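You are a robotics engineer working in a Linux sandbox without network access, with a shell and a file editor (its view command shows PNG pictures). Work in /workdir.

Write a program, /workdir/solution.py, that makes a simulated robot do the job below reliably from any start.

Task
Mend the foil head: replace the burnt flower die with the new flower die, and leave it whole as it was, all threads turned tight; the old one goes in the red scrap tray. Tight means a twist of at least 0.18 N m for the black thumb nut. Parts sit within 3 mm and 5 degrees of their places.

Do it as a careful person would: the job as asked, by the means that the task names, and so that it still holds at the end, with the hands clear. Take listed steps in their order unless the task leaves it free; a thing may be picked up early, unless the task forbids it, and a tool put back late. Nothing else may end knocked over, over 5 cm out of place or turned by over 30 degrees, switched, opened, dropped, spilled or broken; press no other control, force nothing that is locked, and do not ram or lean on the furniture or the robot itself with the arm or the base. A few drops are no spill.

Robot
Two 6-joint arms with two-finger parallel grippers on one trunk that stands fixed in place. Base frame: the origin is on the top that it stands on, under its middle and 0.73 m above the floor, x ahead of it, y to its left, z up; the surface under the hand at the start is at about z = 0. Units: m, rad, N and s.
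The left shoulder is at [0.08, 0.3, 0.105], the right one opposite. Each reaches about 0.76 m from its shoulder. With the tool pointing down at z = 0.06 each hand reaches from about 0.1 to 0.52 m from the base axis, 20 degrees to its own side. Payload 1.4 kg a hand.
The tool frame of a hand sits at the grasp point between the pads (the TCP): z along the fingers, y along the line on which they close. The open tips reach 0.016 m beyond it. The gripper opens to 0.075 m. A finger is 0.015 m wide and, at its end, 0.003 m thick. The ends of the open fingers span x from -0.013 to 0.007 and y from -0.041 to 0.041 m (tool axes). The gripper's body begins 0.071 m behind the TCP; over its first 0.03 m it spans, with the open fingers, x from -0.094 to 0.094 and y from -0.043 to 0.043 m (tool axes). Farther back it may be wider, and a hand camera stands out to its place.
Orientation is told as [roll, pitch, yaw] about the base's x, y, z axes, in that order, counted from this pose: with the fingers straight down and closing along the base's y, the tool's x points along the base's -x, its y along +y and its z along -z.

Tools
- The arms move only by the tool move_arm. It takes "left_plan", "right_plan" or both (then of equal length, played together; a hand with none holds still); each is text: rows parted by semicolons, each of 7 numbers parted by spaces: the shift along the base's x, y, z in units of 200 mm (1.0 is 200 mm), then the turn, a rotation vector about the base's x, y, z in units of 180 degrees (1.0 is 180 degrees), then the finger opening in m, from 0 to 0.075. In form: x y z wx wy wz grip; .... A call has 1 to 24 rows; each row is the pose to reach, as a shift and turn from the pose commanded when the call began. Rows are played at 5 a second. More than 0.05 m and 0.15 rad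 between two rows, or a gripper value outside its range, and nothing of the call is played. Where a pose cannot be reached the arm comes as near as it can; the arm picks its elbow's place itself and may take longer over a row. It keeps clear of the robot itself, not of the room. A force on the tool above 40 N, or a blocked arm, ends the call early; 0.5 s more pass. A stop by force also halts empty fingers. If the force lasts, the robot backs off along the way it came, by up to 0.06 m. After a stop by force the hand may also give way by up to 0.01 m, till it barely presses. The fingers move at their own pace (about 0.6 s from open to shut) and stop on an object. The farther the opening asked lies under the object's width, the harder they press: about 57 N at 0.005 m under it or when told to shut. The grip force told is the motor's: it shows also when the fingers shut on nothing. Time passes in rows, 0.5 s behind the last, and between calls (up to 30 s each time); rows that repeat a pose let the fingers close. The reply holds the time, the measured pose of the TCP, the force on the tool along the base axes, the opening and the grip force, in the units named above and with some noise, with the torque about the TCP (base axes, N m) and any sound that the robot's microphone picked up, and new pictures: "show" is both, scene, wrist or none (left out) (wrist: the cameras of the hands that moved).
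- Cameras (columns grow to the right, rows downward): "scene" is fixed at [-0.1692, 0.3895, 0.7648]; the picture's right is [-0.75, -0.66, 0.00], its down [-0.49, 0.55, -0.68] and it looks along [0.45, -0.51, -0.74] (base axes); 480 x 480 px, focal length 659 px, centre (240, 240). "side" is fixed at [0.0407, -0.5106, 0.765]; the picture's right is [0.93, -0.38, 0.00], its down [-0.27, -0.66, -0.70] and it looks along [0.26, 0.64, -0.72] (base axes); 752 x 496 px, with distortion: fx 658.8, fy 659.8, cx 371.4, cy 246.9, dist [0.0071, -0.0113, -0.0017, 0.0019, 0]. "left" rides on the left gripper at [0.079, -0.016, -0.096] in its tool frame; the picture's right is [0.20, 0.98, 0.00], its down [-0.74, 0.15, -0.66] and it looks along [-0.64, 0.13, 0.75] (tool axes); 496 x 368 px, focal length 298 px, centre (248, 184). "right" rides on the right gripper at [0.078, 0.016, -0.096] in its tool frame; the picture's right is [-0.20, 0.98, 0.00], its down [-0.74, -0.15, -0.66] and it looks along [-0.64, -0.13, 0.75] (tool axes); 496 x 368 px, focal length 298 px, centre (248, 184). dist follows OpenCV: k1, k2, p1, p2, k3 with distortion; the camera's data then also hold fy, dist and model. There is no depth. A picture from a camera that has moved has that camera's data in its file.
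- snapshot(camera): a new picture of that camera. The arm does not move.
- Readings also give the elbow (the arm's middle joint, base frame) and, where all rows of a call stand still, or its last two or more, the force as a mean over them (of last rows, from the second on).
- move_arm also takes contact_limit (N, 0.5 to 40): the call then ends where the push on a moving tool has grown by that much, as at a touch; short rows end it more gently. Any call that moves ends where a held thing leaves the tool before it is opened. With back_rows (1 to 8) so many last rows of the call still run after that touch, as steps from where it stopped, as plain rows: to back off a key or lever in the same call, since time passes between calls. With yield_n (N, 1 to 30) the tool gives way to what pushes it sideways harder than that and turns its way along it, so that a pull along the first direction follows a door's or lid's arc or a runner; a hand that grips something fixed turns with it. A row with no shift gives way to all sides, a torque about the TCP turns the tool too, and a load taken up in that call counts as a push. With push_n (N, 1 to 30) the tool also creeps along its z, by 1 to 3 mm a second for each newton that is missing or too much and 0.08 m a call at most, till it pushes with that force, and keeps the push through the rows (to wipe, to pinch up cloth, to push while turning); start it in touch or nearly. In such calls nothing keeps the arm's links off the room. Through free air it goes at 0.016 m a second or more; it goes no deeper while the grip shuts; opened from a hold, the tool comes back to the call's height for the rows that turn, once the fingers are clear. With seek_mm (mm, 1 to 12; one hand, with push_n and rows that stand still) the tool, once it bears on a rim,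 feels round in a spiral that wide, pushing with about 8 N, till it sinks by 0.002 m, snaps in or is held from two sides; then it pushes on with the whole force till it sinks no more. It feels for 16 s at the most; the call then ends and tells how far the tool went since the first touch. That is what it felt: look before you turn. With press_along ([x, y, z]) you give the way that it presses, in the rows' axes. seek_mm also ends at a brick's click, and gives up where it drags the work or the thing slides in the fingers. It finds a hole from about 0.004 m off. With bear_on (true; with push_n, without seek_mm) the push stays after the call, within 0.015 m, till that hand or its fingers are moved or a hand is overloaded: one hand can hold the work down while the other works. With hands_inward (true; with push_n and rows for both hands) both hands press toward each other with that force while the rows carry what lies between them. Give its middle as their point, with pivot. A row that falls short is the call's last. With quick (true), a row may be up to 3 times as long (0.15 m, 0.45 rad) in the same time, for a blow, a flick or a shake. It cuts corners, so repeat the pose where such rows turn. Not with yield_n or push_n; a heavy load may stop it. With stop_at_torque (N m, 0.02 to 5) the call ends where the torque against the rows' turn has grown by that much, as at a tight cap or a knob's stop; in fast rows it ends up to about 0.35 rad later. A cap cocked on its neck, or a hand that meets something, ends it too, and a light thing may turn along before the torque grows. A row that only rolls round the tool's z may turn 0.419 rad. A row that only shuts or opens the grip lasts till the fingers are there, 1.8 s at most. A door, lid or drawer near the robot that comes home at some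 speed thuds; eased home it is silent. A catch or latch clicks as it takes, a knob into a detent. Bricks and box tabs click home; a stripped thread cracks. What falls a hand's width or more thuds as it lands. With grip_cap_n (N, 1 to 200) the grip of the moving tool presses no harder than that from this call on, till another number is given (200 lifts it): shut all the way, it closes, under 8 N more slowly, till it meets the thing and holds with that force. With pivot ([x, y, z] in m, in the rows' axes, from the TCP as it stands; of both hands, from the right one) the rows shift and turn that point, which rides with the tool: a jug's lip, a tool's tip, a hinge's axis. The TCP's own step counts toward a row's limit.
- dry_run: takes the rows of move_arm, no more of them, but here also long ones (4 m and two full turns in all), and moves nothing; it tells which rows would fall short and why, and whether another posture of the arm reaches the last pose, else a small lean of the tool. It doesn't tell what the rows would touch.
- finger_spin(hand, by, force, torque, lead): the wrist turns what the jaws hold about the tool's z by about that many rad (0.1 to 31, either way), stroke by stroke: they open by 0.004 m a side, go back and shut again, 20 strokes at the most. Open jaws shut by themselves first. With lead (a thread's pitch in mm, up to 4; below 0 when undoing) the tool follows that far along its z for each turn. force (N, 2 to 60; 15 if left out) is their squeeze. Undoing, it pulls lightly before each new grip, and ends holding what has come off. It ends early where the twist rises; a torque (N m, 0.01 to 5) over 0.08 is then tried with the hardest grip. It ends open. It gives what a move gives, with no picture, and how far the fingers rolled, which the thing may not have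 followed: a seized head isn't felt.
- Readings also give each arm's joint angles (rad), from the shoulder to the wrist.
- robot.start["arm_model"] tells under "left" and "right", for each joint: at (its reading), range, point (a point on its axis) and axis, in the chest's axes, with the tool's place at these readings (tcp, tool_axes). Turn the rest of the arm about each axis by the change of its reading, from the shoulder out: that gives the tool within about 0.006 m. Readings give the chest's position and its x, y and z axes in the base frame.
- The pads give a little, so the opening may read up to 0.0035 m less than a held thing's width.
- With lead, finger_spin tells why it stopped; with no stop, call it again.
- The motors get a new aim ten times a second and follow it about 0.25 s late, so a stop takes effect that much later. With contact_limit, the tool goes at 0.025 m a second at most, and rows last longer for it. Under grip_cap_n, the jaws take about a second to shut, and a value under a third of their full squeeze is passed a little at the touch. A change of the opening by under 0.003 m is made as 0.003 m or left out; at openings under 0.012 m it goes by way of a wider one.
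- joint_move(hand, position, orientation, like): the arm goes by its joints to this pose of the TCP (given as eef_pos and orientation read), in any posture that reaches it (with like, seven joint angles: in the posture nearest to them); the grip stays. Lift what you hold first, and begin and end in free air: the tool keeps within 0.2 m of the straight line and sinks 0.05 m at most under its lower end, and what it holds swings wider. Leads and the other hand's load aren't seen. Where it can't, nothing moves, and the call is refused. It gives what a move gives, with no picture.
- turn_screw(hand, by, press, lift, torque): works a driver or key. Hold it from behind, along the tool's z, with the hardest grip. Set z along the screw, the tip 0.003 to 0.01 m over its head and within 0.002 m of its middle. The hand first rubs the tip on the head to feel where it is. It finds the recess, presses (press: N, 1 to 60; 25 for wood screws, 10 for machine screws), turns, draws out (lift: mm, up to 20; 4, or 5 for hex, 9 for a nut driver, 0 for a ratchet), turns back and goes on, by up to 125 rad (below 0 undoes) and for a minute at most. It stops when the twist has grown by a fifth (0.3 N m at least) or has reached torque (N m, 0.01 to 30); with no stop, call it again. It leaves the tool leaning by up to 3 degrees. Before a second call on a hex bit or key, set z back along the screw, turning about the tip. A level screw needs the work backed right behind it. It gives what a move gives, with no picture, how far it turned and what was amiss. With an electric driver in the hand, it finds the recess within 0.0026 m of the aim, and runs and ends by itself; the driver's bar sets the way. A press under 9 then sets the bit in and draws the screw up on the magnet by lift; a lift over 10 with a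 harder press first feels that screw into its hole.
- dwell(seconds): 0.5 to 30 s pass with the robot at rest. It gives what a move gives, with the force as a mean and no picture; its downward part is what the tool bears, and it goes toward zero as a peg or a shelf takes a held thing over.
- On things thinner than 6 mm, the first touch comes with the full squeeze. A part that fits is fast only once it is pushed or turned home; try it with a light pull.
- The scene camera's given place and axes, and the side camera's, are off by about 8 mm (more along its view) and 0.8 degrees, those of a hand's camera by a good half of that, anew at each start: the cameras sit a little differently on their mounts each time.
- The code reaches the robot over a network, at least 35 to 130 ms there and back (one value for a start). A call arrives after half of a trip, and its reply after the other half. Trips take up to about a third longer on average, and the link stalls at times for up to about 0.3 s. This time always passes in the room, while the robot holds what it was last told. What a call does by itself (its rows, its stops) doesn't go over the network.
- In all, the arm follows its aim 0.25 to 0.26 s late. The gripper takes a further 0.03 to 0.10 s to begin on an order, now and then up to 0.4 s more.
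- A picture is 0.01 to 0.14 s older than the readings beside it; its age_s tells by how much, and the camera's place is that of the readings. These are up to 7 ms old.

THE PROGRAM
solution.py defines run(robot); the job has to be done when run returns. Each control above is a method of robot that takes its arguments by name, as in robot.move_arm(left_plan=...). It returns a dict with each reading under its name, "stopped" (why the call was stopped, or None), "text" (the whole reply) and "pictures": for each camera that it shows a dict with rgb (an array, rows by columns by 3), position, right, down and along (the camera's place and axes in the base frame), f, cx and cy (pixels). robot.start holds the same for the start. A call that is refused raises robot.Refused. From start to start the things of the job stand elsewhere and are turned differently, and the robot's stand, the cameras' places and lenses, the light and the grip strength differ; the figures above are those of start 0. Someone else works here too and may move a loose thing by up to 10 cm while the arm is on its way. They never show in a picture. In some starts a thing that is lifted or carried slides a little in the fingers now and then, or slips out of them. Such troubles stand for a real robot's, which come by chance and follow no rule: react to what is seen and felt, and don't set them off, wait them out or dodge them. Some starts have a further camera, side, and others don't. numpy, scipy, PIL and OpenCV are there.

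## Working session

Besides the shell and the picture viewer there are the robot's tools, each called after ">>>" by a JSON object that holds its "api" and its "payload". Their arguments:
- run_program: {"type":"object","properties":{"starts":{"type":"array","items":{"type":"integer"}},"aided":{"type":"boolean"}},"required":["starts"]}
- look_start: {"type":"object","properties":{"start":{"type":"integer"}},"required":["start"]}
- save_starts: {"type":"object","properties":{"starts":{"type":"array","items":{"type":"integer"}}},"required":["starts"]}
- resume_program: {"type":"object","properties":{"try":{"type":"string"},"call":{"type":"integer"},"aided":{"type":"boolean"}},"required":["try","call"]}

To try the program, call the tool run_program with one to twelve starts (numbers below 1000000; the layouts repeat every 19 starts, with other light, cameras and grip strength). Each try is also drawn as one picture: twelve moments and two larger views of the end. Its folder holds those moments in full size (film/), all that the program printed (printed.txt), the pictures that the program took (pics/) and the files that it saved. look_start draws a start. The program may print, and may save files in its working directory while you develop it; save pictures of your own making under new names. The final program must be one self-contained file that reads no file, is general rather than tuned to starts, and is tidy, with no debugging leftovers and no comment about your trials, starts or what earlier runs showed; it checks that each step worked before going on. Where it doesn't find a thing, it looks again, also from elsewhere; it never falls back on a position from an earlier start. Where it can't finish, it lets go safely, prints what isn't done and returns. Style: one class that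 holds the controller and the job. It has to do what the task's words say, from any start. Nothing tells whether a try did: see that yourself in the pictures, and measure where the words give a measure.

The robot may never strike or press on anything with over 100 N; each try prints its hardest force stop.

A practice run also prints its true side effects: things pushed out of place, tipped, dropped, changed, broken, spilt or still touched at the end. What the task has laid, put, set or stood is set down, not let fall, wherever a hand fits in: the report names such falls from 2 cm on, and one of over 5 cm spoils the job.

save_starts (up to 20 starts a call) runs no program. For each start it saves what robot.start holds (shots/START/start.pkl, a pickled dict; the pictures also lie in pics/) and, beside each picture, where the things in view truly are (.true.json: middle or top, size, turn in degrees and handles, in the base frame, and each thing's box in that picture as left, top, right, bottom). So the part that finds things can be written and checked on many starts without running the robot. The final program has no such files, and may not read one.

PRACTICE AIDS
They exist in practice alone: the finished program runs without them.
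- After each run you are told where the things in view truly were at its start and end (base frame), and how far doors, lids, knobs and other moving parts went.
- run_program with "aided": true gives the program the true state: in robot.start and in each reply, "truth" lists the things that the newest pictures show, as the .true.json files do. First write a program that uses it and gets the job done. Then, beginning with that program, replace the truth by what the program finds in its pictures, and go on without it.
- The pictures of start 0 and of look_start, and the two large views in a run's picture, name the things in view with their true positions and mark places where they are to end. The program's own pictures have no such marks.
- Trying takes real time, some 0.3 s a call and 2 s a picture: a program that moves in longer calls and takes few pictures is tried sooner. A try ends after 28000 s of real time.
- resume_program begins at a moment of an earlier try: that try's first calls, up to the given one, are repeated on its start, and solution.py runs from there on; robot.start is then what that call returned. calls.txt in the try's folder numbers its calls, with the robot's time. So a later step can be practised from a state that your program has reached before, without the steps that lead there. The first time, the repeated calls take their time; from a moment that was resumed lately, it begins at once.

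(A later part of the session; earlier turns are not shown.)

```bash
cd /workdir && sed -n 620,1180p solution.py
```

```text
OPEN, NUT_OPENING = 0.075, 0.045
REACH, MOST_ROLL, MOST_LEAN = 0.42, 1.95, 0.66              # m from the shoulder; rad of the tool
LEANS = np.linspace(-MOST_LEAN, MOST_LEAN, 5)
TRAVEL_HEIGHT, LOOK_HEIGHT = 0.085, 0.15
HOLD_DOUBT = np.r_[np.array([3, 0.7, 2]) * MM, np.radians([0.7, 4, 0.7])]
END_GRIP = 0.062                                            # m from its middle at which the guide is turned over
STROKE = 1.42                                               # rad of roll to either side in turning a nut
TWIST_AIM, TWIST_LEAST = 0.38, 0.27                         # N m; the job asks for 0.18
FAIR = 0.38                                                 # least score of a fit that is believed
SURE = 0.55                                                 # score, over three pictures, that ends a search
TRIES = 7


class FoilHeadMender:
    """Drives the two arms, keeps track of where things are, and does the job step by step.

    The readings differ from the hands' true poses by some millimetres and degrees. Each arm therefore learns its
    own error from what its camera sees, and all poses here are true ("believed") ones unless named command or read.
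    A step that goes wrong raises RuntimeError and is then taken up again from wherever its part has got to.
    """

    def __init__(self, robot):
        self.robot, self.reading = robot, robot.start
        self.fixed_cameras = [name for name in robot.start["pictures"] if name not in SIDE]
        self.arms = {hand: Record(chain=make_chain(robot.start, hand), command=self.read_pose(hand), grip=OPEN,
                                  trim=np.zeros(6), bare_trim=np.zeros(6), rests=0, mount=None, nominal=None,
                                  sightings=[], fitted=None, held=None, hold=None) for hand in SIDE}
        self.head = self.thing("foil head", BASE, ["grey"])
        self.tray = self.thing("scrap tray", TRAY, ["red"])
        self.new_die = self.thing("new die", DIE, ["gold"], (0, 0, 16))
        self.old_die = self.thing("burnt die", DIE, ["dark", "grey"], (0, 0, 16))
        self.frame = self.thing("die frame", FRAME, ["grey", "dark"], (0, 0, 24))
        self.guide = self.thing("foil guide", GUIDE, ["grey"], (0, 0, 34))
        self.nuts = [self.thing(name, NUT, ["grey", "dark"], (x, 0, 44))
                     for name, x in (("first thumb nut", -STUD_X), ("second thumb nut", STUD_X))]
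        self.stack = [self.old_die, self.frame, self.guide, *self.nuts]
        self.parts = [self.new_die, *self.stack]
        self.leeway, self.mishaps, self.chance = np.ones(TABLE.shape[:2]), 0, np.random.default_rng(0)

    @staticmethod
    def thing(name, sort, its_colours, seat=(0, 0, 0)):
        """A thing is "loose", on the "head", in a "hand", in the "tray" or "lost"; spot is the place kept for it."""
        return Record(name=name, kind=sort, colours=its_colours, seat=frame(place=np.array(seat) * MM),
                      pose=None, where="lost", spot=None, gripped=None, tried={}, flipped=False)

    # ---- readings

    def call(self, control, **arguments):
        try:
            reply = getattr(self.robot, control)(**arguments)
        except self.robot.Refused as refusal:
            raise RuntimeError(f"the robot refused {control}: {refusal}") from refusal
        if "left_eef_pos" in reply:
            self.reading = reply
        return reply

    def read_pose(self, hand):
        axes = Rotation.from_euler("xyz", self.reading[hand + "_orientation"]).as_matrix() @ FINGERS_DOWN
        return frame(axes, self.reading[hand + "_eef_pos"])

    def gap(self, hand):
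        return self.reading[hand + "_finger_gap"]

    # ---- each arm's error, as a Gaussian process over its poses

    def error_terms(self, hand, read):
        jacobian = solve(self.arms[hand].chain, read).jacobian
        mount = np.kron(np.diag([0.001, 0.005]), read[:3, :3])
        basis = np.hstack([jacobian * JOINT_DOUBT, mount, np.eye(6)[:, :3] * (0.012, 0.012, 0.002)])
        return Record(mean=jacobian @ SAG, basis=basis, place=np.r_[read[:3, 3], 0.057 * read[:3, :3].ravel()] / 0.07)

    def error(self, hand, read):
        here, fitted = self.error_terms(hand, read), self.arms[hand].fitted
        if fitted is None:
            return here.mean
        closeness = np.exp(-0.5 * norm(fitted.places - here.place, axis=1) ** 2)
        return here.mean + here.basis @ fitted.gains + LOCAL_ERROR @ (closeness @ fitted.weights)

    def learn(self, view, found, true, doubt):
        """A thing that is known to be at true, within doubt, was found elsewhere: the difference is the arm's."""
        arm, seen = self.arms[view.hand], self.error_terms(view.hand, view.read)
        lever = np.eye(6)
        lever[:3, 3:] = np.cross(np.eye(3), found.pose[:3, 3] - view.tool[:3, 3])
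        unsure = 4 * inv(found.information + np.diag(spread(20, 20, 5, 5) ** -2)) + np.diag(doubt ** 2)
        seen.doubt = lever @ unsure @ lever.T + np.diag(spread(0.5, 0.4, 0.15, 0.15) ** 2)
        seen.miss = offset(true @ inv(found.pose) @ view.tool, view.read) - seen.mean
        arm.sightings = arm.sightings[-79:] + [seen]
        basis, places = np.vstack([s.basis for s in arm.sightings]), np.array([s.place for s in arm.sightings])
        closeness = np.exp(-0.5 * norm(places[:, None] - places, axis=-1) ** 2)
        table = basis @ basis.T + np.kron(closeness, LOCAL_ERROR) + block_diag(*(s.doubt for s in arm.sightings))
        weights = np.linalg.solve(table, np.concatenate([s.miss for s in arm.sightings]))
        arm.fitted = Record(places=places, gains=basis.T @ weights, weights=weights.reshape(-1, 6))

    def believed(self, hand, read=None):
        read = self.read_pose(hand) if read is None else read
        return nudge(read, self.error(hand, read))

    def command_for(self, hand, pose):
        """The command that takes the hand to a pose, leaning where the joints end, with the arm's posture there."""
        command = nudge(pose, -self.error(hand, nudge(pose, -self.error(hand, pose))))
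        posture = solve(self.arms[hand].chain, command)
        return (command if posture.lean < 0.002 and posture.short < 0.5 * MM else posture.tool), posture

    # ---- moving

    def plan(self, hand, commands):
        arm = self.arms[hand]
        rows = [np.r_[offset(command, arm.command) / ROW_UNITS, arm.grip] for command in commands]
        return {hand + "_plan": ";".join(" ".join(f"{value:.5f}" for value in row) for row in rows)}

    def play(self, hand, commands, **options):
        """Play commanded poses as rows; False if the robot ended them early."""
        arm = self.arms[hand]
        rows = [arm.command]
        for command in commands:
            start, step = rows[-1], offset(command, rows[-1])
            count = int(max(norm(step[:3]) / 0.048, norm(step[3:]) / 0.147)) + 1
            rows += [nudge(start, step * (i + 1) / count) for i in range(count)]
        for first in range(1, len(rows), 24):
            batch = rows[first:first + 24]
            reply = self.call("move_arm", **self.plan(hand, batch), **options)
            early = bool(reply["stopped"]) or "out of reach" in reply["text"]
            if "out of reach" in reply["text"]:
                arm.trim = arm.bare_trim = np.zeros(6)
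            arm.command = nudge(self.read_pose(hand), -arm.trim) if early else batch[-1]
            if arm.held and self.gap(hand) < min(0.6 * arm.held.kind.width, arm.held.kind.width - 6 * MM):
                raise RuntimeError(f"the {self.part_with(hand, 'lost').name} slipped out of the fingers")
            if early:
                return False
        return True

    def follow(self, hand, poses, **options):
        """Go through the poses, each joint commanded ahead by what friction holds it back."""
        joints, lead, commands = solve(self.arms[hand].chain, self.read_pose(hand)).joints, 0, []
        for pose in poses:
            command, posture = self.command_for(hand, pose)
            lead = np.clip(lead + 5 * (posture.joints - joints), -DEAD_BAND, DEAD_BAND)
            joints = posture.joints
            commands.append(nudge(command, posture.jacobian @ lead))
        return self.play(hand, commands + [commands[-1], command], **options)

    def shoulder(self, hand):
        return self.arms[hand].chain.points[0, :2]

    def radius(self, hand, pose):
        return norm(pose[:2, 3] - self.shoulder(hand))

    def bearing(self, hand, pose):
        return np.arctan2(*(pose[:2, 3] - self.shoulder(hand))[::-1])

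    def roll_of(self, hand, pose):
        return wrap(yaw_of(pose) - self.bearing(hand, pose))

    def track(self, hand, start, end, pace=0.025, bow=0.0):
        """Poses from start to end, bowed towards the robot but off its shoulder, turning the way that the wrist can."""
        yaw = self.bearing(hand, end) + self.roll_of(hand, end) - self.bearing(hand, start) - self.roll_of(hand, start)
        rest = offset(spun(end, -yaw), start)
        count = int(max(norm(rest[:3]) / pace, (abs(yaw) + norm(rest[3:])) / 0.135)) + 1
        poses = [spun(nudge(start, rest * share), yaw * share) for share in np.arange(1, count + 1) / count]
        least = min(self.radius(hand, start), self.radius(hand, end), 0.2)
        for i, pose in enumerate(poses):
            pose[0, 3] -= bow * apart(start, end) * np.sin(np.pi * (i + 1) / count)
            pose[:2, 3] += (pose[:2, 3] - self.shoulder(hand)) * max(0, least / self.radius(hand, pose) - 1)
        return poses

    def move(self, hand, pose, pace=0.012):
        return self.follow(hand, self.track(hand, self.believed(hand), pose, pace))

    def shake(self, hand, poses, first=1.1, last=1.1):
        """Go through the poses while all joints swing by about their dead band, which takes the friction out."""
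        commands, step = [], shiver(self.command_for(hand, poses[0])[1].jacobian)
        for i, (pose, size) in enumerate(zip(poses, np.linspace(first, last, len(poses)))):
            command = self.command_for(hand, pose)[0]
            commands += [nudge(command, step * size * (-1) ** i)] * 2
        return self.play(hand, commands + [command])

    def settle(self, hand, pose, within=1.2 * MM):
        """Come to rest at a pose in free air. Where the hand then rests shows how far its load pulls it off."""
        arm = self.arms[hand]
        for _ in range(4):
            free = self.shake(hand, [pose] * 11, 1.9, 0.4)
            miss = offset(self.read_pose(hand), arm.command)
            if not free or norm(miss[:3]) > 9 * MM:
                raise RuntimeError(f"something is in the way of the {hand} hand")
            arm.rests += 1
            self.retrim(hand, np.clip(arm.trim - miss / min(arm.rests, 3), -spread(8, 14, 2, 2), spread(8, 14, 2, 2)))
            if norm(miss * (1, 1, 0.7, 0.05, 0.05, 0.06)) < within:
                return

    def retrim(self, hand, trim):
        """Set the step by which the robot's own command is kept off ours, to make up for the arm's sag."""
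        arm = self.arms[hand]
        arm.command, arm.trim = nudge(arm.command, arm.trim - trim), trim

    def set_grip(self, hand, opening):
        arm = self.arms[hand]
        if arm.grip != opening:
            arm.grip = opening
            self.play(hand, [arm.command] * 2)

    # ---- keeping clear of things

    def placed(self, skip=None):
        """The things that lie in known places."""
        return [thing for thing in (self.head, self.tray, *self.parts)
                if thing is not skip and thing.where not in ("hand", "lost")]

    def ground(self, points, margin, skip=None):
        """The height of the known things under these points, each grown sideways by margin."""
        height = np.zeros(points.shape[:-1])
        for thing in self.placed(skip):
            height = np.maximum(height, heights(thing.kind, thing.pose, points, margin))
        return height

    def clearance(self, points, margin, skip=None):
        return (points[:, 2] - self.ground(points, margin, skip)).min()

    def crowding(self, points):
        """How far these points reach in among things that are not the job's, which lean away from the robot.

        What stands tall between the shoulders is the robot itself, of which it keeps clear on its own."""
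        nearer = points - np.outer(points[:, 2], (0.45, 0, 0))
        leeway = np.maximum(self.leeway[cell_of(points)], self.leeway[cell_of(nearer)])
        return 0.02 - leeway[(points[:, 0] > 0.115) | (points[:, 2] < 0.04)].min(initial=0.02)

    def with_wrist(self, hand, tool, body):
        """These points of the tool frame, and those of the wrist's motor, which juts out away from the shoulder."""
        wrist = tool @ WRIST
        return np.vstack([apply(tool, body), apply(flat(wrist[:3, 3], self.bearing(hand, wrist)), MOTOR)])

    def travel(self, hand, goal):
        """Go to a pose over the known things and round the others; a held part stays low, so as not to fall far."""
        arm, start = self.arms[hand], self.believed(hand)
        body = gripper_points(self.gap(hand))
        if arm.held:
            body = np.vstack([body, apply(arm.hold, arm.held.kind.hull)])
        route = min(([start] + self.track(hand, start, goal, 0.015, bow) for bow in (0, 0.12, 0.24, 0.36)),
                    key=lambda way: sum(self.crowding(self.with_wrist(hand, pose, body)) for pose in way))
        level = np.array([pose[2, 3] - self.clearance(apply(pose, body), 0.012) + 0.015 for pose in route])
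        if not arm.held and apart(start, goal) > 0.04:
            level = np.maximum(level, TRAVEL_HEIGHT)
        level[1:-1] = np.maximum.reduce([level[:-2], level[1:-1], level[2:]])
        level[[0, -1]] = np.maximum(level[[0, -1]], (start[2, 3], goal[2, 3]))
        level = np.minimum(np.maximum.accumulate(level), np.maximum.accumulate(level[::-1])[::-1])
        if apart(start, goal) < 0.006 and norm(offset(goal, start)[3:]) < 0.12:
            level = np.minimum(level, max(start[2, 3], goal[2, 3]))
        poses = [start]
        for pose, before, z in zip(route + [goal], np.r_[start[2, 3], level], np.r_[level, goal[2, 3]]):
            corner = at_height(pose, before) if z < before else at_height(poses[-1], z)
            for stop in (corner, at_height(pose, z)):
                if abs(stop - poses[-1]).max() > 1e-4:
                    poses += self.track(hand, poses[-1], stop, 0.02)
        self.follow(hand, poses[1:] or [goal])
        if norm(offset(goal, self.believed(hand))[:3]) > 0.022:
            raise RuntimeError(f"the {hand} hand did not get to where it was sent")

    def reaches(self, hand, pose):
        """Whether the arm can come down to this pose, as its geometry and, near its body, the robot itself tell."""
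        command, posture = self.command_for(hand, pose)
        if posture.short > MM or posture.lean > 0.06 or abs(self.roll_of(hand, pose)) > MOST_ROLL:
            return False
        wrist = pose @ frame(place=(0, 0, -0.2))
        if min(self.radius(hand, pose), self.radius(hand, wrist), norm(pose[:2, 3]), norm(wrist[:2, 3])) > 0.21:
< truncated lines 264-306 >
...view(picture, camera_pose(picture))
        if camera in SIDE:
            arm = self.arms[camera]
            view.hand, view.read = camera, view.pose @ inv(arm.nominal)
            self.place_view(view)
            view.held = [(arm.held.kind.model, view.tool @ arm.hold)] if arm.held else []
            for hull in gripper_hulls(self.gap(camera)):
                cover(view, apply(view.tool, hull))
        return view

    def place_view(self, view):
        view.tool = self.believed(view.hand, view.read)
        view.pose = view.tool @ self.arms[view.hand].mount

    def sweep(self):
        """Pictures of the whole work place, first from the fixed cameras and then from both hands."""
        for hand in SIDE:
            self.park(hand)
        yield from map(self.look, self.fixed_cameras)
        for hand, side in SIDE.items():
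            for y, yaw in ((0.33, 1.4), (0.33, 0), (0.33, -1.4), (0.13, -1.55), (0.13, -0.3)):
                self.travel(self.use(hand), pointing_down((0.25, side * y, LOOK_HEIGHT), side * yaw))
                yield self.look(hand)

    def views_round(self, pose):
        """Pictures of a place from the nearest hand, turned to several sides."""
        hand = self.use(self.nearest_hand(pose))
        self.set_grip(hand, OPEN)
        for roll in (0, 1.2, -1.2) if self.radius(hand, pose) > 0.19 else (0.9, 1.7, -1.4):
            yaw = self.bearing(hand, pose) + roll
            way = pose[:2, 3] - 0.03 * np.array([np.cos(yaw), np.sin(yaw)]) - self.shoulder(hand)
            way[0] = max(way[0], 0.3 * abs(way[1]))
            for radius in np.linspace(np.clip(norm(way), 0.2, 0.36), 0.2, 6):
                tool = pointing_down((*(self.shoulder(hand) + way * radius / norm(way)), 0.12), yaw)
                if not self.room_for(hand, tool, OPEN)[1]:
                    break
            self.travel(hand, tool)
            yield self.look(hand)

    def model_of(self, thing, without=None):
        if thing is not self.head:
            return thing.kind.model
        parts = [part for part in self.parts if part.where == "head" and part is not without]
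        return join(BASE.model, *(moved(part.kind.model, *(inv(thing.pose) @ part.pose)[:3, 3] / MM) for part in parts))

    def find_things(self):
        """Find the head, the tray and the new die, and where the table is bare."""
        views = list(self.sweep())
        whole = join(BASE.model, *(moved(part.kind.model, *part.seat[:3, 3] / MM) for part in self.stack))
        fits = self.agreeing(views, self.head, whole)
        self.head.where = "loose"
        for part in self.stack:
            part.pose, part.where = self.seat_of(part), "head"
        for view, found in ((found.view, found) for found in fits if found.view.hand):
            found = polish(view, whole, found, spread(20, 20, 5, 5))
            if found.match > 0.55 and found.count > 400:
                self.learn(view, found, self.turned_like(self.head.pose, found.pose, 2), spread(1, 1, 0.5, 0.3))
        for view in views:
            if view.hand:
                self.place_view(view)
        for thing in (self.tray, self.new_die):
            self.agreeing(views, thing, thing.kind.model)
            thing.where = "loose"
        wood = [cv2.erode(from_above(view, colours(view)["wood"]), np.ones((5, 5))) for view in views]
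        clear = (np.max(wood, axis=0) > 0.5) | (self.ground(TABLE, 0.035) > 0)
        clear = cv2.morphologyEx(clear.astype(np.uint8), cv2.MORPH_CLOSE, np.ones((3, 3)))
        self.leeway = CELL * (distance_transform_edt(clear) - distance_transform_edt(1 - clear))

    def work_place(self, thing=None):
        """The cells within reach of a hand, without those on which other things stand."""
        within = np.min([norm(TABLE[..., :2] - self.shoulder(hand), axis=-1) for hand in SIDE], axis=0) < REACH + 0.09
        return within & (self.ground(TABLE, 0, thing) < 5 * MM)

    def agreeing(self, views, thing, model):
        """Put a thing where the most pictures agree that it is, and give their fits."""
        fits = [best_of(detect(view, thing, model, self.work_place(thing))) for view in views]
        fits = [found for found in fits if found.score > FAIR]
        groups = [[other for other in fits if apart(other.pose, found.pose) < 0.05 and other.score > found.score - 0.2
                   and abs(wrap(yaw_of(other.pose) - yaw_of(found.pose), 2 * np.pi / thing.kind.turns)) < 0.2]
                  for found in fits]
        if not groups:
            raise RuntimeError(f"the {thing.name} is nowhere to be seen")
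        group = max(groups, key=lambda members: sum(found.score ** 3 for found in members))
        poses = [self.turned_like(found.pose, group[0].pose, thing.kind.turns) for found in group]
        x, y, *_, yaw = np.median([offset(pose, poses[0]) for pose in poses], axis=0)
        thing.pose = flat((*(poses[0][:2, 3] + (x, y)), 0), yaw_of(poses[0]) + yaw)
        return group

    @staticmethod
    def turned_like(pose, other, turns):
        """Of the poses that look the same, the one that is nearest to the other."""
        poses = [pose @ flat((0, 0, 0), 2 * np.pi * i / turns) for i in range(turns)]
        return min(poses, key=lambda same: norm(offset(same, other)[3:]))

    def align(self, view, least=FAIR, wide=False):
        """Correct the arm and the view by how the picture shows the head; False if it does not show it well."""
        model, pose = self.model_of(self.head), self.head.pose
        found = fit(view, model, pose, spread(4, 4, 1.5, 1.5), view.held)
        if wide and found.match < 0.66:
            doubt = spread(20, 20, 5, 5)
            wider = polish(view, model, search(view, model, scatter(pose, spread(0, 7, 2.3, 3), 40), 60, doubt), doubt)
            found = wider if wider.match > found.match + 0.03 else found
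        if found.match < least or found.count < 150:
            return False
        self.learn(view, found, pose, np.zeros(6))
        view.pose, view.tool = (pose @ inv(found.pose) @ place for place in (view.pose, view.tool))
        return True

    def sight_head(self, hand, least=FAIR):
        view = self.look(hand)
        return view if self.align(view, least, wide=not view.held) else None

    def others(self, view, thing):
        """What may hide a thing in this picture."""
        return view.held + [(other.kind.model, other.pose) for other in self.placed(thing)]

    def single_out(self, view, thing):
        """Take the edges of the known things out of a picture, so that they are not mistaken for this thing's."""
        self.align(view, 0.5)
        for other in self.placed(thing):
            explain(view, other.kind.model, other.pose, self.others(view, other))

    def sight_thing(self, hand, thing):
        """Find a loose thing near where it is thought to be; if it is not there, it counts as lost."""
        view, model, level = self.look(hand), thing.kind.model, 4 * MM * (thing.where == "tray")
        if view.held:
            cover(view, apply(view.held[0][1], self.arms[hand].held.kind.hull))
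        if self.lies_flat(thing.pose, level):
            guesses, reach, doubt = scatter(thing.pose, spread(0, 3, 1, 3), 16), 30, spread(10, 4, 1.5, 5)
        else:
            self.single_out(view, thing)
            guesses, reach, doubt = scatter(thing.pose, spread(0, 3, 4, 4), 50), 16, spread(6, 4, 6, 6)
        found = graded(view, thing, model, search(view, model, guesses, reach, doubt, self.others(view, thing)))
        if found.score < FAIR and found.match < 0.8:
            thing.where = "lost"
            raise RuntimeError(f"the {thing.name} is not where it was")
        if self.lies_flat(thing.pose, level) and self.lies_flat(found.pose, level) and thing is not self.tray:
            self.learn(view, found, flat((*found.pose[:2, 3], level), yaw_of(found.pose)), spread(50, 1, 1, 30))
        thing.pose = self.levelled(self.believed(hand, view.read) @ inv(view.tool) @ found.pose, level)

    @staticmethod
    def lies_flat(pose, level=0.0):
        return tilt_of(pose) < 0.09 and abs(pose[2, 3] - level) < 0.009

    def levelled(self, pose, level=0.0):
        return flat((*pose[:2, 3], level), yaw_of(pose)) if self.lies_flat(pose, level) else pose

    def sight_hold(self, hand):
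        """Measure how the held part sits in the fingers; False if it cannot be made out."""
        arm, view = self.arms[hand], self.look(hand)
        view.pose, model = arm.mount, arm.held.kind.model
        found = fit(view, model, arm.hold, HOLD_DOUBT)
        if found.match < 0.68:
            wider = search(view, model, scatter(arm.hold, HOLD_DOUBT * 2.5, 80), 12, HOLD_DOUBT * 3)
            found = wider if wider.match > found.match + 0.05 else found
        if found.match > FAIR:
            arm.hold = found.pose
        return found.match > FAIR

    def on_seat(self, view, part):
        """Fits of a part on its studs or in its pocket, at any height."""
        seat, model = self.seat_of(part), part.kind.model
        fits = [fit(view, model, at_height(seat, z), spread(2, 3, 2, 1), self.others(view, part))
                for z in np.arange(seat[2, 3], self.entry_of(part), 2.5 * MM)]
        return [graded(view, part, model, found) for found in fits if self.is_on_seat(part, found.pose)]

    def is_on_seat(self, part, pose):
        seat = self.seat_of(part)
        return (apart(pose, seat) < 3.5 * MM and tilt_of(pose) < 0.12 and pose[2, 3] < self.entry_of(part) - 2 * MM
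                and (part.kind is NUT or abs(wrap(yaw_of(pose) - yaw_of(seat), 2 * np.pi / part.kind.turns)) < 0.05))

    # ---- looking for what is lost

    def fallen_on_things(self, part, near):
        """Poses in which a part that dropped near here may rest on other things or lean against them."""
        sort, poses = part.kind, []
        for draw in self.chance.normal(size=(2500, 4)) * self.chance.choice((0.25, 1), (2500, 1)):
            pose = flat((*(near[:2, 3] + 0.03 * draw[:2]), 0), yaw_of(near) + draw[2] * (9 if sort.falls else 0.35))
            if self.ground(apply(pose, sort.hull), 0, part).any():
                if sort.falls and self.chance.random() < 0.7:
                    pose = toppled(sort, pose, self.chance.choice(sort.falls))
                    poses.append(raised(pose, -self.clearance(apply(pose, sort.model.points), 0, part)))
                else:
                    poses.append(tipped(sort, pose, lambda points: self.ground(points, 0, part)))
        return poses

    def candidates(self, view, thing, near, span):
        """Fits of a lost thing on the table within span of a place."""
        wanted = self.work_place(thing) & (self.leeway > -0.01) & (norm(TABLE[..., :2] - near[:2, 3], axis=-1) < span)
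        return [found for tilt in (0, *thing.kind.falls)
                for found in detect(view, thing, thing.kind.model, wanted, self.others(view, thing), tilt)
                if found.score > FAIR and self.possible(thing, found.pose)]

    def possible(self, thing, pose):
        """Whether a thing can rest at this pose: on something, where nothing else stood, and off its look-alikes."""
        points = apply(pose, thing.kind.model.points)
        return (self.leeway[cell_of(points.mean(0))] > -0.005 and self.clearance(points, 3 * MM, thing) < 7 * MM
                and points[:, 2].min() > -7 * MM
                and not any(other.kind is thing.kind and apart(pose, other.pose) < 0.02 for other in self.placed(thing)))

    def weighed(self, thing, pose, views):
        """How well these pictures bear out that a thing is at this pose."""
        model, size = thing.kind.model, len(thing.kind.model.points)
        fits = [graded(view, thing, model, search(view, model, [pose], 6, spread(3, 3, 3, 3), self.others(view, thing)))
                for view in views]
        steps = [offset(found.pose, pose) for found in fits if found.score > FAIR and found.count > 0.15 * size]
        return Record(pose=nudge(pose, np.mean(steps or [np.zeros(6)], axis=0)), witnesses=len(steps), fits=fits,
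                      score=sum((found.score - 0.3) * (found.count / size) ** 0.7 for found in fits))

    def examine(self, thing, near, views):
        """The pose of a lost thing that best explains these pictures of a place."""
        model, fits = thing.kind.model, []
        for view in views:
            self.single_out(view, thing)
        guesses = self.fallen_on_things(thing, near) if thing is not self.tray else []
        for view in views:
            fits += self.candidates(view, thing, near, 0.2)
            if apart(near, self.seat_of(thing)) < 0.05:
                fits += self.on_seat(view, thing)
            for some in filter(None, (guesses[0::3], guesses[1::3], guesses[2::3])):
                found = search(view, model, some, 10, spread(8, 8, 10, 8), self.others(view, thing), tries=6)
                fits.append(polish(view, model, found, spread(8, 8, 10, 8), self.others(view, thing)))
        poses = [found.pose for found in fits if found.match > FAIR and self.possible(thing, found.pose)]
        best = best_of(self.weighed(thing, pose, views) for pose in poses)
        if best.score > 0:
            best = best_of([best, self.weighed(thing, best.pose, views)])
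        return best

    def hints(self, thing):
        """Where to look for a lost thing: at its last place, and then wherever some picture shows the like of it."""
        yield thing.pose
        fits = [found for view in self.sweep() for found in self.candidates(view, thing, thing.pose, 0.5)]
        backing = [sum(other.score ** 3 for other in fits if apart(other.pose, found.pose) < 0.035) for found in fits]
        yield from (fits[i].pose for i in np.argsort(backing)[::-1])

    def locate(self, thing):
        """Find a lost thing. The first find that is beyond doubt is taken, else the best on which two pictures agree."""
        thing.where, visited, finds = "lost", [], []
        for place in self.hints(thing):
            while len(visited) < 8 and all(apart(place, pose) > 0.03 for pose in visited):
                visited.append(place)
                found = self.examine(thing, place, list(self.views_round(place)))
                if found.score > 0.2:
                    place = found.pose
                    finds += [found] * (found.witnesses > 1)
                    if found.score > SURE:
                        break
            if best_of(finds).score > SURE:
                break
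        if best_of(finds).score < 0.3:
            raise RuntimeError(f"the {thing.name} is nowhere to be seen")
        pose = best_of(finds).pose if thing.kind.falls else self.turned_like(best_of(finds).pose, thing.pose, 2)
        seated = self.is_on_seat(thing, pose)
        thing.pose = at_height(self.seat_of(thing), pose[2, 3]) if seated else self.levelled(pose)
        thing.where = "head" if seated else "loose"
        if thing is self.guide:
```

```bash
cd /workdir && sed -n 1180,1762p solution.py
```

```text
        if thing is self.guide:
            ridges = [fit(found.view, RIDGES, found.pose, spread(0.3, 0.3, 0.3, 0.3), widths=(1.5, 1))
                      for found in best_of(finds).fits]
            thing.flipped = sum((found.match - 0.3) * found.count for found in ridges) < 0

    # ---- gripping and setting down

    @staticmethod
    def opening_for(part):
        return min(OPEN, part.kind.width + 0.03)

    def room_for(self, hand, tool, gaps, skip=None):
        """How far the gripper at this pose and these gaps would reach into known things, and in among the others."""
        body = self.with_wrist(hand, tool, np.vstack([gripper_points(gap) for gap in np.ravel(gaps)]))
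        return max(0, -self.clearance(body, 2.5 * MM, skip)), self.crowding(body)

    def grasp_for(self, hand, part):
        """Open the fingers for a part and give the tool pose to grip it from, leaning towards its axis."""
        sort, seated, options = part.kind, part.where == "head", []
        openings = (self.opening_for(part), 2 * sort.half[1] + 0.01)
        shifts = (0, 0.009, -0.009) if sort is DIE and self.lies_flat(part.pose) else (0,)
        failed = [grasp for mishaps, grasp in part.tried.items() if mishaps < self.mishaps]
        for i, lean, tight, shift in itertools.product(range(sort.turns), LEANS, (0, 1), shifts):
            across, axis = part.pose[:3, :3] @ turn(UP * 2 * np.pi * i / sort.turns)[:, 1], part.pose[:3, 2]
            if abs(across[2]) > (0.75 if sort.falls else 0.45):
                continue
            down = (across * across[2] - UP) / np.sqrt(1 - across[2] ** 2)
            pitch = np.arctan2(np.cross(axis, down) @ across, -axis @ down)
            along = turn(across * lean) @ down
            place = apply(part.pose, UP * sort.waist) - along * (sort.grip - sort.waist)
            grasp = frame(np.c_[np.cross(across, along), across, along], place) @ frame(place=(shift, 0, 0))
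            lift, crowding = self.room_for(hand, grasp, np.linspace(openings[tight], sort.width, 1 if seated else 3), part)
            cost = (abs(self.roll_of(hand, grasp)) + 4 * abs(across[2]) + 300 * lift + 30 * crowding + 0.8 * tight
                    + 4 * (abs(lean) if abs(pitch) < 0.5 else abs(wrap(pitch - lean)))
                    + (sort.turns == 2 and part.gripped not in (None, i))
                    + 20 * abs(shift) + 40 * max(0, 0.17 - self.radius(hand, grasp), 0.13 - norm(grasp[:2, 3]))
                    + 3 * sum(norm(offset(grasp, other)[3:]) < 0.25 for other in failed))
            if crowding < 0.04 and lift < (9 if sort.falls else 6) * MM:
                options.append((cost, len(options), i, openings[tight], raised(grasp, lift)))
        for _, _, i, opening, grasp in sorted(options):
            if self.reaches(hand, grasp):
                if seated:
                    part.gripped = i
                elif not self.lies_flat(part.pose):
                    part.tried[self.mishaps] = grasp
                self.set_grip(hand, opening)
                return grasp
        if not seated:
            part.where = "lost"
            self.drag_out(hand, part)
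        raise RuntimeError(f"the {part.name} lay where the {hand} hand could not grip it")

    @staticmethod
    def drag_starts(part, way):
        """Poses of the shut fingers behind a small part, or in a plate's window at its lower side."""
        sort, pose = part.kind, part.pose
        if sort.falls:
            behind = apply(pose, UP * sort.height / 2) - way * (sort.width / 2 + 0.013)
            return [pointing_down((*behind[:2], 0.022), np.arctan2(way[1], way[0]) + i * np.pi / 2) for i in range(4)]
        low = -np.clip(5 * pose[2, 1], -1, 1) * (sort.window - 7 * MM)
        return [pointing_down((*apply(pose, (side * (0.013 - sort.window), low, 0))[:2], 0.018),
                              yaw_of(pose) + (side < 0) * np.pi) for side in (1, -1)]

    def drag_out(self, hand, part):
        """Push or draw a part that cannot be gripped out into the open."""
        hull, options = apply(part.pose, part.kind.hull), []
        for angle, far in itertools.product(yaw_of(part.pose) + np.arange(16) * np.pi / 8, (0.05, 0.09, 0.13)):
            way = np.array([np.cos(angle), np.sin(angle), 0])
            path = [way * length for length in np.linspace(0, far, 7)]
            blocked = [np.mean(self.ground(hull + step, 0, part) > hull[:, 2] + 5 * MM) for step in path]
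            cost = (10 * (max(blocked) - blocked[0]) + 30 * self.crowding(hull + path[-1]) + 3 * far
                    + 3 * np.mean(self.ground(hull + path[-1], 0.022, part) > 0))
            for start in self.drag_starts(part, way):
                tools = [frame(start[:3, :3], start[:3, 3] + step) for step in path[::2]]
                lift, crowding = np.max([self.room_for(hand, tool, 0, part) for tool in tools], axis=0)
                if lift < max(8 * MM, hull[:, 2].mean() - 5 * MM) and crowding < 0.035:
                    options.append((cost + 30 * (lift + crowding) + 0.1 * abs(self.roll_of(hand, start)), len(options),
                                    raised(tools[0], lift), raised(tools[-1], lift)))
        for _, _, start, end in sorted(options)[:60]:
            if self.reaches(hand, start) and self.reaches(hand, end):
                self.set_grip(hand, 0.0)
                self.travel(hand, raised(start, 0.06))
                self.settle(hand, raised(start, 0.05), 2 * MM)
                self.shake(hand, [raised(start, z) for z in np.linspace(0.045, 0, 11)])
                self.shake(hand, self.track(hand, start, end, 4 * MM), 0.7, 0.7)
                part.pose = nudge(part.pose, 0.8 * offset(end, start))
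                return

    def close_on(self, hand, part):
        """Shut the fingers, which turns and shifts the part to lie square between them."""
        hold = inv(self.believed(hand)) @ part.pose
        self.set_grip(hand, 0.0)
        by_flange = part.kind is DIE and tilt_of(part.pose) > 0.3
        widths = (part.kind.width, 2 * DIE.half[1]) if by_flange else (part.kind.width,)
        if not any(-4 * MM < self.gap(hand) - width < 1.7 * MM for width in widths):
            if part.where != "head" or self.gap(hand) < part.kind.width:
                part.where = "lost"
            raise RuntimeError(f"the fingers missed the {part.name}")
        turns = part.kind.turns
        across = max((hold[:3, :3] @ turn(UP * 2 * np.pi * i / turns)[:, 1] for i in range(turns)), key=lambda way: way[1])
        axes = Rotation.align_vectors([(0, 1, 0)], [across])[0].as_matrix() @ hold[:3, :3]
        waist = apply(hold, UP * part.kind.waist) * (1, 0, 1)
        self.arms[hand].hold = frame(axes, waist - axes[:, 2] * part.kind.waist)

    def take(self, hand, part):
        arm = self.arms[hand]
        arm.held, arm.rests, arm.bare_trim, part.where, part.tried = part, 0, arm.trim, "hand", {}
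        self.retrim(hand, arm.trim + np.r_[UP * part.kind.sag, 0, 0, 0])

    def part_with(self, hand, where):
        """Note that the held part is no longer carried, and give it."""
        arm = self.arms[hand]
        part, arm.held, arm.rests = arm.held, None, 2
        part.pose, part.where = self.believed(hand) @ arm.hold, where
        self.retrim(hand, arm.bare_trim)
        return part

    def let_go(self, hand, where):
        """Open the fingers, at first by little, so that the part comes to rest between them."""
        part = self.part_with(hand, where)
        self.play(hand, [self.read_pose(hand)])
        for opening in self.gap(hand) + np.array([0.006, 0.022]):
            self.set_grip(hand, min(OPEN, opening))
        return part

    def held_pose(self, hand):
        return self.believed(hand) @ self.arms[hand].hold

    def slant(self, hand):
        """The angle between the held part's axis and the fingers."""
        return tilt_of(frame(FINGERS_DOWN) @ self.arms[hand].hold)

    def pick_up(self, hand, part, off_middle=0.0):
        for lift in (0.055, 0.025):
            self.travel(hand, raised(self.grasp_for(hand, part), lift))
            self.sight_thing(hand, part)
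        grasp = self.grasp_for(hand, part) @ frame(place=(off_middle, 0, 0))
        self.travel(hand, raised(grasp, 0.022))
        if self.gap(hand) < 2 * part.kind.half[1] + 0.013:
            self.settle(hand, raised(grasp, 0.022))
        self.move(hand, raised(grasp, 5 * MM))
        self.settle(hand, raised(grasp, 3.5 * MM), 2 * MM)
        before = part.pose
        self.sight_thing(hand, part)
        grasp[:2, 3] += part.pose[:2, 3] - before[:2, 3]
        self.shake(hand, [raised(grasp, z * MM) for z in (2, 1, 0, -1, -1)], 1.3, 0.8)
        self.close_on(hand, part)
        self.take(hand, part)

    def tool_for(self, hand, pose):
        """The easiest tool pose that puts the held part at this pose, or at one that looks the same."""
        arm = self.arms[hand]
        turns = arm.held.kind.turns
        tools = [spun(pose, 2 * np.pi * i / turns) @ inv(arm.hold) for i in range(turns)]
        return min(enumerate(tools), key=lambda item: abs(self.roll_of(hand, item[1])) + (turns == 2) * item[0])[1]

    def tool_to_stand(self, hand, pose):
        """The tool pose that stands the held part at this pose."""
        arm, options = self.arms[hand], []
        if self.slant(hand) > 0.3:
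            return self.tool_to_right(hand, pose)[1]
        for i in range(arm.held.kind.turns):
            tool = spun(pose, 2 * np.pi * i / arm.held.kind.turns) @ inv(arm.hold)
            options.append((abs(self.roll_of(hand, tool)) + np.dot(self.room_for(hand, tool, self.opening_for(arm.held)), (100, 30)), i, tool))
        return next((tool for _, _, tool in sorted(options) if self.reaches(hand, tool)), min(options)[2])

    def tool_to_right(self, hand, pose):
        """For a part that sits askew in the fingers: how cramped this place is, and the tool pose to put it there.

        The hand leans so that the part stands, or where it cannot lean that far, so that it lies on its side."""
        arm, options = self.arms[hand], []
        sort, slant = arm.held.kind, np.arctan2(arm.hold[0, 2], -arm.hold[2, 2])
        lean = slant - np.sign(slant) * 1.65 * (abs(slant) > MOST_LEAN + sort.tipping)
        for roll in (1.2, -1.2):
            level = pointing_down(pose[:3, 3], self.bearing(hand, pose) + roll)
            tools = [level @ frame(turn((0, angle, 0))) for angle in np.clip((lean, -lean), -MOST_LEAN, MOST_LEAN)]
            tools = [raised(tool, pose[2, 3] - apply(tool @ arm.hold, sort.model.points)[:, 2].min()) for tool in tools]
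            cramped = np.sum([self.room_for(hand, raised(tool, 3 * MM), self.opening_for(arm.held)) for tool in tools])
            options.append((cramped + MM * (roll * self.roll_of(hand, self.believed(hand)) < 0), tools[0]))
        return min(options, key=lambda option: option[0])

    def set_down(self, hand, pose, where="loose"):
        """Lower the held part until it is borne, let go, and see that it stands there."""
        self.travel(hand, raised(self.tool_to_stand(hand, pose), 0.013))
        self.sight_hold(hand)
        tool = self.tool_to_stand(hand, pose)
        self.travel(hand, raised(tool, 0.013))
        for steps in ((9, 6, 4, 2, 0, -2, -4, -6), (-7, -9, -11, -13)):
            self.shake(hand, [raised(tool, z * MM) for z in steps], 1.3, 0.8)
            above = self.believed(hand)[2, 3] - tool[2, 3]
            if above < 2.5 * MM:
                break
        if above > 9 * MM:
            self.leeway = np.minimum(self.leeway, norm(TABLE[..., :2] - pose[:2, 3], axis=-1))
            raise RuntimeError(f"something is in the way of the {self.arms[hand].held.name}")
        askew, part = self.slant(hand) > 0.3, self.let_go(hand, where)
        part.pose = flat((*part.pose[:2, 3], pose[2, 3]), yaw_of(part.pose))
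        self.move(hand, raised(self.believed(hand), 0.05))
        if askew:
            self.locate(part)
        else:
            self.sight_thing(hand, part)

    def free_spot(self, part, hands, misfit=lambda spot: 0):
        """The nearest bare place that these hands reach, if need be one with little room or with some misfit."""
        sort, spots, choices = part.kind, [], []
        turned = np.radians([0, 30, -30, 60, -60, 90] if sort.turns == 2 else [0])
        for x, y, angle in itertools.product(np.arange(0.1, 0.42, 0.01), np.arange(-0.5, 0.5, 0.02), turned):
            spot = flat((x, y, 0), yaw_of(self.head.pose) + angle)
            radii = [self.radius(hand, spot) for hand in hands]
            if norm((x, y)) > 0.15 and 0.19 < min(radii) and max(radii) < REACH + 0.025:
                leeway = self.leeway[cell_of(np.linspace(part.pose[:3, 3], spot[:3, 3], 8)[3:])].min()
                cramped = max(0, 0.11 - leeway) + 2 * max(0, max(radii) - REACH + 0.01)
                spots.append((apart(spot, part.pose) + 0.03 * abs(angle) + 12 * cramped, len(spots), spot))
        kept = [other for other in self.parts if other.spot is not None and other is not part]
        room = np.array([0.008, 0.022]) + sort.half if sort.turns == 2 else np.full(2, sort.width / 2 + 0.022)
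        area = sort.hull[sort.hull[:, 2] == 0] * (*(room / sort.half), 0)
        for margin, (_, _, spot) in itertools.product((0.012, 0.002), sorted(spots)):
            points = apply(spot, np.vstack([area, area / 2]))
            if (self.leeway[cell_of(points)].min() > margin and not self.ground(points, margin, part).any()
                    and not any(heights(other.kind, other.spot, points, margin + 0.004).any() for other in kept)):
                choices.append((misfit(spot), len(choices), spot))
                if choices[-1][0] < MM:
                    break
        if not choices:
            raise RuntimeError(f"there is no room to lay the {part.name} down")
        return min(choices)[2]

    def lay_down(self, hand, *other_hands):
        """Put the held part on the table, where the other hand too reaches it if that is asked."""
        def misfit(spot):
            if self.slant(hand) > 0.3:
                hemmed_in = max(0, 0.22 - norm(spot[:2, 3]), abs(self.radius(hand, spot) - 0.29) - 0.06)
                return self.tool_to_right(hand, spot)[0] + hemmed_in / 4
            return part.flipped and not self.suits_turning(hand, spot)

        part = self.arms[hand].held
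        part.pose, part.spot = self.held_pose(hand), None
        self.set_down(hand, self.free_spot(part, [hand, *other_hands], misfit))

    def hand_between(self, start, goal):
        """The hand that reaches both places, if there is one."""
        hands = sorted(SIDE, key=lambda hand: self.radius(hand, goal))
        return next((hand for hand in hands if self.radius(hand, goal) < max(REACH, self.radius(hands[0], goal) + MM)
                     and self.radius(hand, start) < REACH + 0.01), None)

    def grip(self, hand, part):
        if part.where == "head":
            self.take_off(self.use(hand), part)
        else:
            self.pick_up(self.use(hand), part)
< truncated lines 252-274 >
...that raise one end, swing the other through, and lower it."""
        lever, angles = GUIDE.half[0] + END_GRIP, np.linspace(0, 1, 17)
        up, down = ([middle @ frame(turn((0, -side * 0.57 * angle, 0)),
                                    (side * (lever * np.cos(angle) - GUIDE.half[0]), 0, -lever * np.sin(angle)))
                     for angle in angles] for side in (1, -1))
        swing = [middle @ frame(turn((0, lean, 0)), (0, 0, -lever * np.cos(lean) - 5 * MM)) for lean in 1.14 * angles - 0.57]
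        return up, swing, down[::-1]

    def suits_turning(self, hand, pose, slack=0.0):
        middles = [pointing_down((*pose[:2, 3], GUIDE.grip), yaw_of(pose) + yaw) for yaw in (0, np.pi)]
        middle = min(middles, key=lambda tool: abs(self.roll_of(hand, tool)))
        return (0.2 - slack < self.radius(hand, pose) < 0.3 + slack and abs(self.roll_of(hand, middle)) > 0.8 - 10 * slack
                and all(sum(self.room_for(hand, raised(tool, 3 * MM), OPEN + 0.02 - slack, self.guide)) <= slack / 4
                        for poses in self.page_turn(middle) for tool in poses[::4]))

    def turn_over(self, hand, part):
        """Turn the guide like a page: it swings in a light grip, and a lean in a firm one takes it past upright."""
        self.pick_up(hand, part, END_GRIP)
        pose = part.pose
        try:
            for poses, squeeze in zip(self.page_turn(self.believed(hand) @ frame(place=(-END_GRIP, 0, 0))), (4, 200, 4)):
                self.play(hand, [self.arms[hand].command] * 4, grip_cap_n=squeeze)
                self.follow(hand, poses)
        finally:
            if self.arms[hand].held:
                self.let_go(hand, "lost")
            part.pose = pose
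            self.play(hand, [self.arms[hand].command], grip_cap_n=200)
        self.move(hand, raised(self.believed(hand), 0.05))
        self.locate(part)

    # ---- work on the head

    def seat_of(self, part):
        return self.head.pose @ part.seat

    @staticmethod
    def entry_of(part):
        """The height at which a part meets its pocket or its studs."""
        return POCKET_TOP if part.kind is DIE else STUD_TOP

    def approach(self, hand, poses):
        """Look at the head from these poses, so that the hand knows its way there."""
        seen = []
        for pose in poses:
            self.travel(hand, pose)
            seen.append(self.sight_head(hand))
        if not any(seen):
            raise RuntimeError("the head cannot be made out")

    def take_off(self, hand, part):
        if part.kind is NUT:
            self.unscrew(hand, part)
        else:
            grasp = self.grasp_for(hand, part)
            self.approach(hand, [at_height(grasp, z) for z in (0.105, 0.09)])
            self.move(hand, raised(grasp, 5 * MM))
            for lift in (0.5, 1.5, 2.5):
                self.settle(hand, raised(grasp, lift * MM))
                self.sight_head(hand)
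                if self.believed(hand)[2, 3] > grasp[2, 3] - MM:
                    break
            self.close_on(hand, part)
            self.take(hand, part)
        self.lift_clear(hand)

    def lift_clear(self, hand):
        """Draw the held part straight up out of the pocket or off the studs."""
        rise = self.entry_of(self.arms[hand].held) + 0.012 - self.held_pose(hand)[2, 3]
        if rise > 0:
            self.move(hand, raised(self.believed(hand), rise), 0.004)
        if self.held_pose(hand)[2, 3] < self.entry_of(self.arms[hand].held) + 2 * MM:
            raise RuntimeError(f"the {self.arms[hand].held.name} does not come off")

    def put_on(self, hand, part):
        """Lower the held part into its pocket or over its studs; a nut is left in the fingers, ready to be turned."""
        arm, seat, entry = self.arms[hand], self.seat_of(part), self.entry_of(part)
        rest = THREAD_START if part.kind is NUT else seat[2, 3]

        def tool(z, aside=(0, 0)):
            pose = flat((*(seat[:2, 3] + aside), z), yaw_of(seat))
            if part.kind is not NUT:
                return self.tool_for(hand, pose)
            return spun(pose, self.bearing(hand, pose) + STROKE - yaw_of(pose @ inv(arm.hold))) @ inv(arm.hold)

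        for attempt in range(5):
            aside = 1.5 * MM * (attempt > 1) * np.array([np.cos(2.1 * attempt), np.sin(2.1 * attempt)])
            for height, go in ((entry + 0.012, self.travel), (entry + 0.005, self.settle)):
                go(hand, tool(height, aside))
                if not self.sight_hold(hand) or self.slant(hand) > 0.2:
                    raise RuntimeError(f"the {part.name} sits askew in the fingers")
                if part.kind.turns > 2:
                    self.sight_head(hand, 0.55)
            if self.press_home(hand, lambda z, stir: tool(z, aside + stir), entry + 0.004, rest):
                return
            self.lift_clear(hand)
        raise RuntimeError(f"the {part.name} does not go on")

    def press_home(self, hand, tool, height, rest):
        """Go down in stages as long as the part follows; where it hangs, stir it round under a light push."""
        stuck = 0
        while stuck < 3:
            goal = max(height - (0.007 if stuck else 0.013), rest - 0.005 - stuck * 2 * MM)
            steps = np.r_[np.linspace(height, goal, 9)[1:], goal] if not stuck else np.full(11, goal)
            stir = [stuck * 1.8 * MM * np.array([np.cos(angle), np.sin(angle)]) for angle in np.arange(len(steps)) * 0.7]
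            self.shake(hand, [tool(z, aside) for z, aside in zip(steps, stir[:-1] + [0])])
            before, height = height, self.held_pose(hand)[2, 3]
            if height < rest + 2.8 * MM:
                return True
            stuck = 0 if height < before - (2 if stuck else 6.5) * MM else stuck + 1
        return False

    def check_seated(self, hand, part):
        """See from above that a part sits in its place."""
        self.move(hand, at_height(self.believed(hand), 0.1 if part.kind is NUT else 0.09))
        view = self.sight_head(hand)
        found = best_of(self.on_seat(view, part) if view else [])
        if found.score < FAIR or found.pose[2, 3] > self.seat_of(part)[2, 3] + 2.5 * MM:
            part.where = "lost"
            raise RuntimeError(f"the {part.name} does not sit in its place")

    # ---- turning the nuts

    def nut_grasp(self, hand, nut, roll):
        return pointing_down(nut.pose[:3, 3] + UP * NUT.grip, self.bearing(hand, nut.pose) + roll)

    def roll_over_nut(self, hand, nut, end, lift=0.0, **options):
        start = self.roll_of(hand, self.believed(hand))
        rolls = np.linspace(start, end, int(abs(end - start) / 0.135) + 2)[1:]
        return self.follow(hand, [raised(self.nut_grasp(hand, nut, roll), lift) for roll in rolls], **options)

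    def reach_nut(self, hand, nut, roll):
        self.set_grip(hand, self.opening_for(nut))
        self.approach(hand, [at_height(self.nut_grasp(hand, nut, turned), 0.104) for turned in (0, -roll, 0, roll)])
        self.move(hand, self.nut_grasp(hand, nut, roll))
        self.settle(hand, self.nut_grasp(hand, nut, roll), 3 * MM)
        self.close_on(hand, nut)

    def grip_anew(self, hand, nut, roll):
        self.set_grip(hand, NUT_OPENING)
        self.roll_over_nut(hand, nut, roll)
        self.close_on(hand, nut)

    def unscrew(self, hand, nut):
        self.reach_nut(hand, nut, -STROKE)
        for _ in range(24):
            self.roll_over_nut(hand, nut, STROKE)
            nut.pose = at_height(nut.pose, min(nut.pose[2, 3] + STROKE / np.pi * PITCH, THREAD_START))
            if nut.pose[2, 3] > THREAD_START - 1.5 * MM and self.comes_up(hand, nut):
                return
            self.grip_anew(hand, nut, -STROKE)
        raise RuntimeError(f"the {nut.name} does not come off")

    def comes_up(self, hand, nut):
        """Try the gripped nut with a light pull, and take it if it comes."""
        start = self.believed(hand)
        self.take(hand, nut)
        self.move(hand, raised(start, 0.012), 0.004)
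        if self.believed(hand)[2, 3] > start[2, 3] + 0.006:
            return True
        pose = nut.pose
        self.part_with(hand, "head").pose = pose
        self.play(hand, [self.command_for(hand, start)[0]])
        return False

    def screw_down(self, hand, nut):
        """Run the gripped nut down its stud and turn it tight."""
        seat = self.seat_of(nut)
        for stroke in range(26):
            stopped = not self.roll_over_nut(hand, nut, -STROKE, -2 * MM, stop_at_torque=0.2)
            nut.pose = at_height(seat, max(nut.pose[2, 3] - (not stopped) * STROKE / np.pi * PITCH, seat[2, 3]))
            if stopped or nut.pose[2, 3] <= seat[2, 3]:
                first = self.tighten(hand, nut)
                if first > TWIST_AIM or first > 0.1 and max(first, self.tighten(hand, nut)) > TWIST_LEAST:
                    self.set_grip(hand, NUT_OPENING)
                    return
            self.grip_anew(hand, nut, STROKE)
        raise RuntimeError(f"the {nut.name} does not get tight")

    def tighten(self, hand, nut):
        """Turn the nut on in small steps; gives the twist that it took, beyond the wrist's own friction."""
        def twist_at(roll):
            self.play(hand, [self.command_for(hand, self.nut_grasp(hand, nut, roll))[0]] * 3)
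            return self.reading[hand + "_torque"][2]

        self.set_grip(hand, NUT_OPENING)
        self.roll_over_nut(hand, nut, 0.8)
        friction = np.mean([twist_at(roll) for roll in np.arange(0.7, 0.3, -0.07)][2:])
        self.close_on(hand, nut)
        twists = [0.0]
        for roll in np.arange(0.28, -0.45, -0.035):
            twists.append(twist_at(roll) - friction)
            if min(twists[-2:]) > TWIST_AIM - 0.03 and np.mean(twists[-2:]) > TWIST_AIM:
                break
        return np.convolve(twists, [0.5, 0.5]).max()

    # ---- the job

    def get_ready(self):
        for hand, arm in self.arms.items():
            if arm.mount is None:
                self.calibrate_camera(hand)
                self.settle(hand, self.believed(hand))
                arm.trim = np.zeros(6)
        for thing in (self.head, self.tray, *self.parts):
            thing.where = "lost"
        self.find_things()
        if not all(self.hand_between(self.head.pose, thing.pose) for thing in (self.tray, self.new_die)):
            self.old_die.spot = self.free_spot(self.old_die, SIDE)
        for part in self.stack[1:]:
            part.spot = self.free_spot(part, [self.nearest_hand(part.pose)])

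    def lay_aside(self, part):
        for _ in range(5):
            if part.where == "loose" and self.lies_flat(part.pose):
                return
            self.lay_down(self.grip(self.nearest_hand(part.pose), part))
        raise RuntimeError(f"the {part.name} does not stay upright")

    def in_tray(self, part):
        return (abs(apply(inv(self.tray.pose), apply(part.pose, UP * DIE.waist))[:2]) < TRAY.half - 0.012).all()

    def scrap(self, part):
        if part.where == "head" or not self.in_tray(part):
            hand = self.fetch(part, self.tray.pose)
            self.travel(hand, raised(self.tool_to_stand(hand, self.tray.pose), TRAY.height + 0.015))
            self.sight_thing(hand, self.tray)
            self.set_down(hand, raised(self.tray.pose, 4 * MM), "tray")
            if not self.in_tray(part):
                raise RuntimeError(f"the {part.name} is not in the tray")
        part.where, part.spot = "tray", None

    def build_in(self, part):
        seat, hand = self.seat_of(part), None
        if part.where != "head" or part.flipped or part.kind is not NUT and part.pose[2, 3] > seat[2, 3] + 2.5 * MM:
            hand = self.fetch(part, seat)
            self.put_on(hand, part)
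            if part.kind is NUT:
                self.part_with(hand, "head").pose = at_height(seat, THREAD_START)
                self.play(hand, [self.read_pose(hand)])
            else:
                self.let_go(hand, "head")
        elif part.kind is NUT:
            hand = self.use(self.nearest_hand(seat))
            self.reach_nut(hand, part, STROKE)
        if part.kind is NUT:
            self.screw_down(hand, part)
        part.pose = seat
        if hand:
            self.check_seated(hand, part)

    def recover(self):
        """After a mishap: put down what is held, and get the hands up and away from the work."""
        for hand, arm in self.arms.items():
            if arm.held:
                if self.tray.where == "lost":
                    self.locate(self.tray)
                if apart(self.held_pose(hand), self.seat_of(arm.held)) < 0.01:
                    self.lift_clear(hand)
                self.lay_down(hand)
            if arm.grip == 0 and self.gap(hand) > 5 * MM:
                self.set_grip(hand, min(OPEN, self.gap(hand) + 0.018))
            if self.believed(hand)[2, 3] < 0.1:
                self.move(hand, at_height(self.believed(hand), 0.105))
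            self.set_grip(hand, OPEN)
            self.park(hand)

    def persist(self, step, *part):
        for attempt in range(TRIES):
            try:
                if attempt:
                    self.recover()
                for lost in (thing for thing in part if thing.where == "lost"):
                    self.locate(lost)
                return step(*part)
            except RuntimeError as error:
                trouble, self.mishaps = error, self.mishaps + 1
                print(f"Mishap: {trouble}.")
        raise trouble

    def mend(self):
        steps = [("finding the head, the tray and the new die", self.get_ready)]
        steps += [(f"taking off the {part.name}", self.lay_aside, part) for part in (*self.nuts, self.guide, self.frame)]
        steps += [("putting the burnt die in the tray", self.scrap, self.old_die)]
        steps += [(f"fitting the {part.name}", self.build_in, part) for part in (self.new_die, *self.stack[1:])]
        try:
            while steps:
                self.persist(*steps[0][1:])
                steps.pop(0)
            print("Done: the head is whole with the new die, both nuts are tight, and the burnt die is in the tray.")
        except RuntimeError as trouble:
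            print(f"Given up, as {trouble}. Not done: {'; '.join(step[0] for step in steps)}.")
        self.withdraw()

    def withdraw(self):
        """End with both hands empty, open and clear. A part that finds no place is set on what is under it."""
        for attempt in range(4):
            try:
                for hand, arm in self.arms.items():
                    if arm.held and attempt > 1:
                        height = self.clearance(apply(self.held_pose(hand), arm.held.kind.hull), 0)
                        self.move(hand, raised(self.believed(hand), -height), 0.004)
                        self.let_go(hand, "lost")
                return self.recover()
            except RuntimeError as trouble:
                print(f"Mishap: {trouble}.")


def run(robot):
    FoilHeadMender(robot).mend()
```

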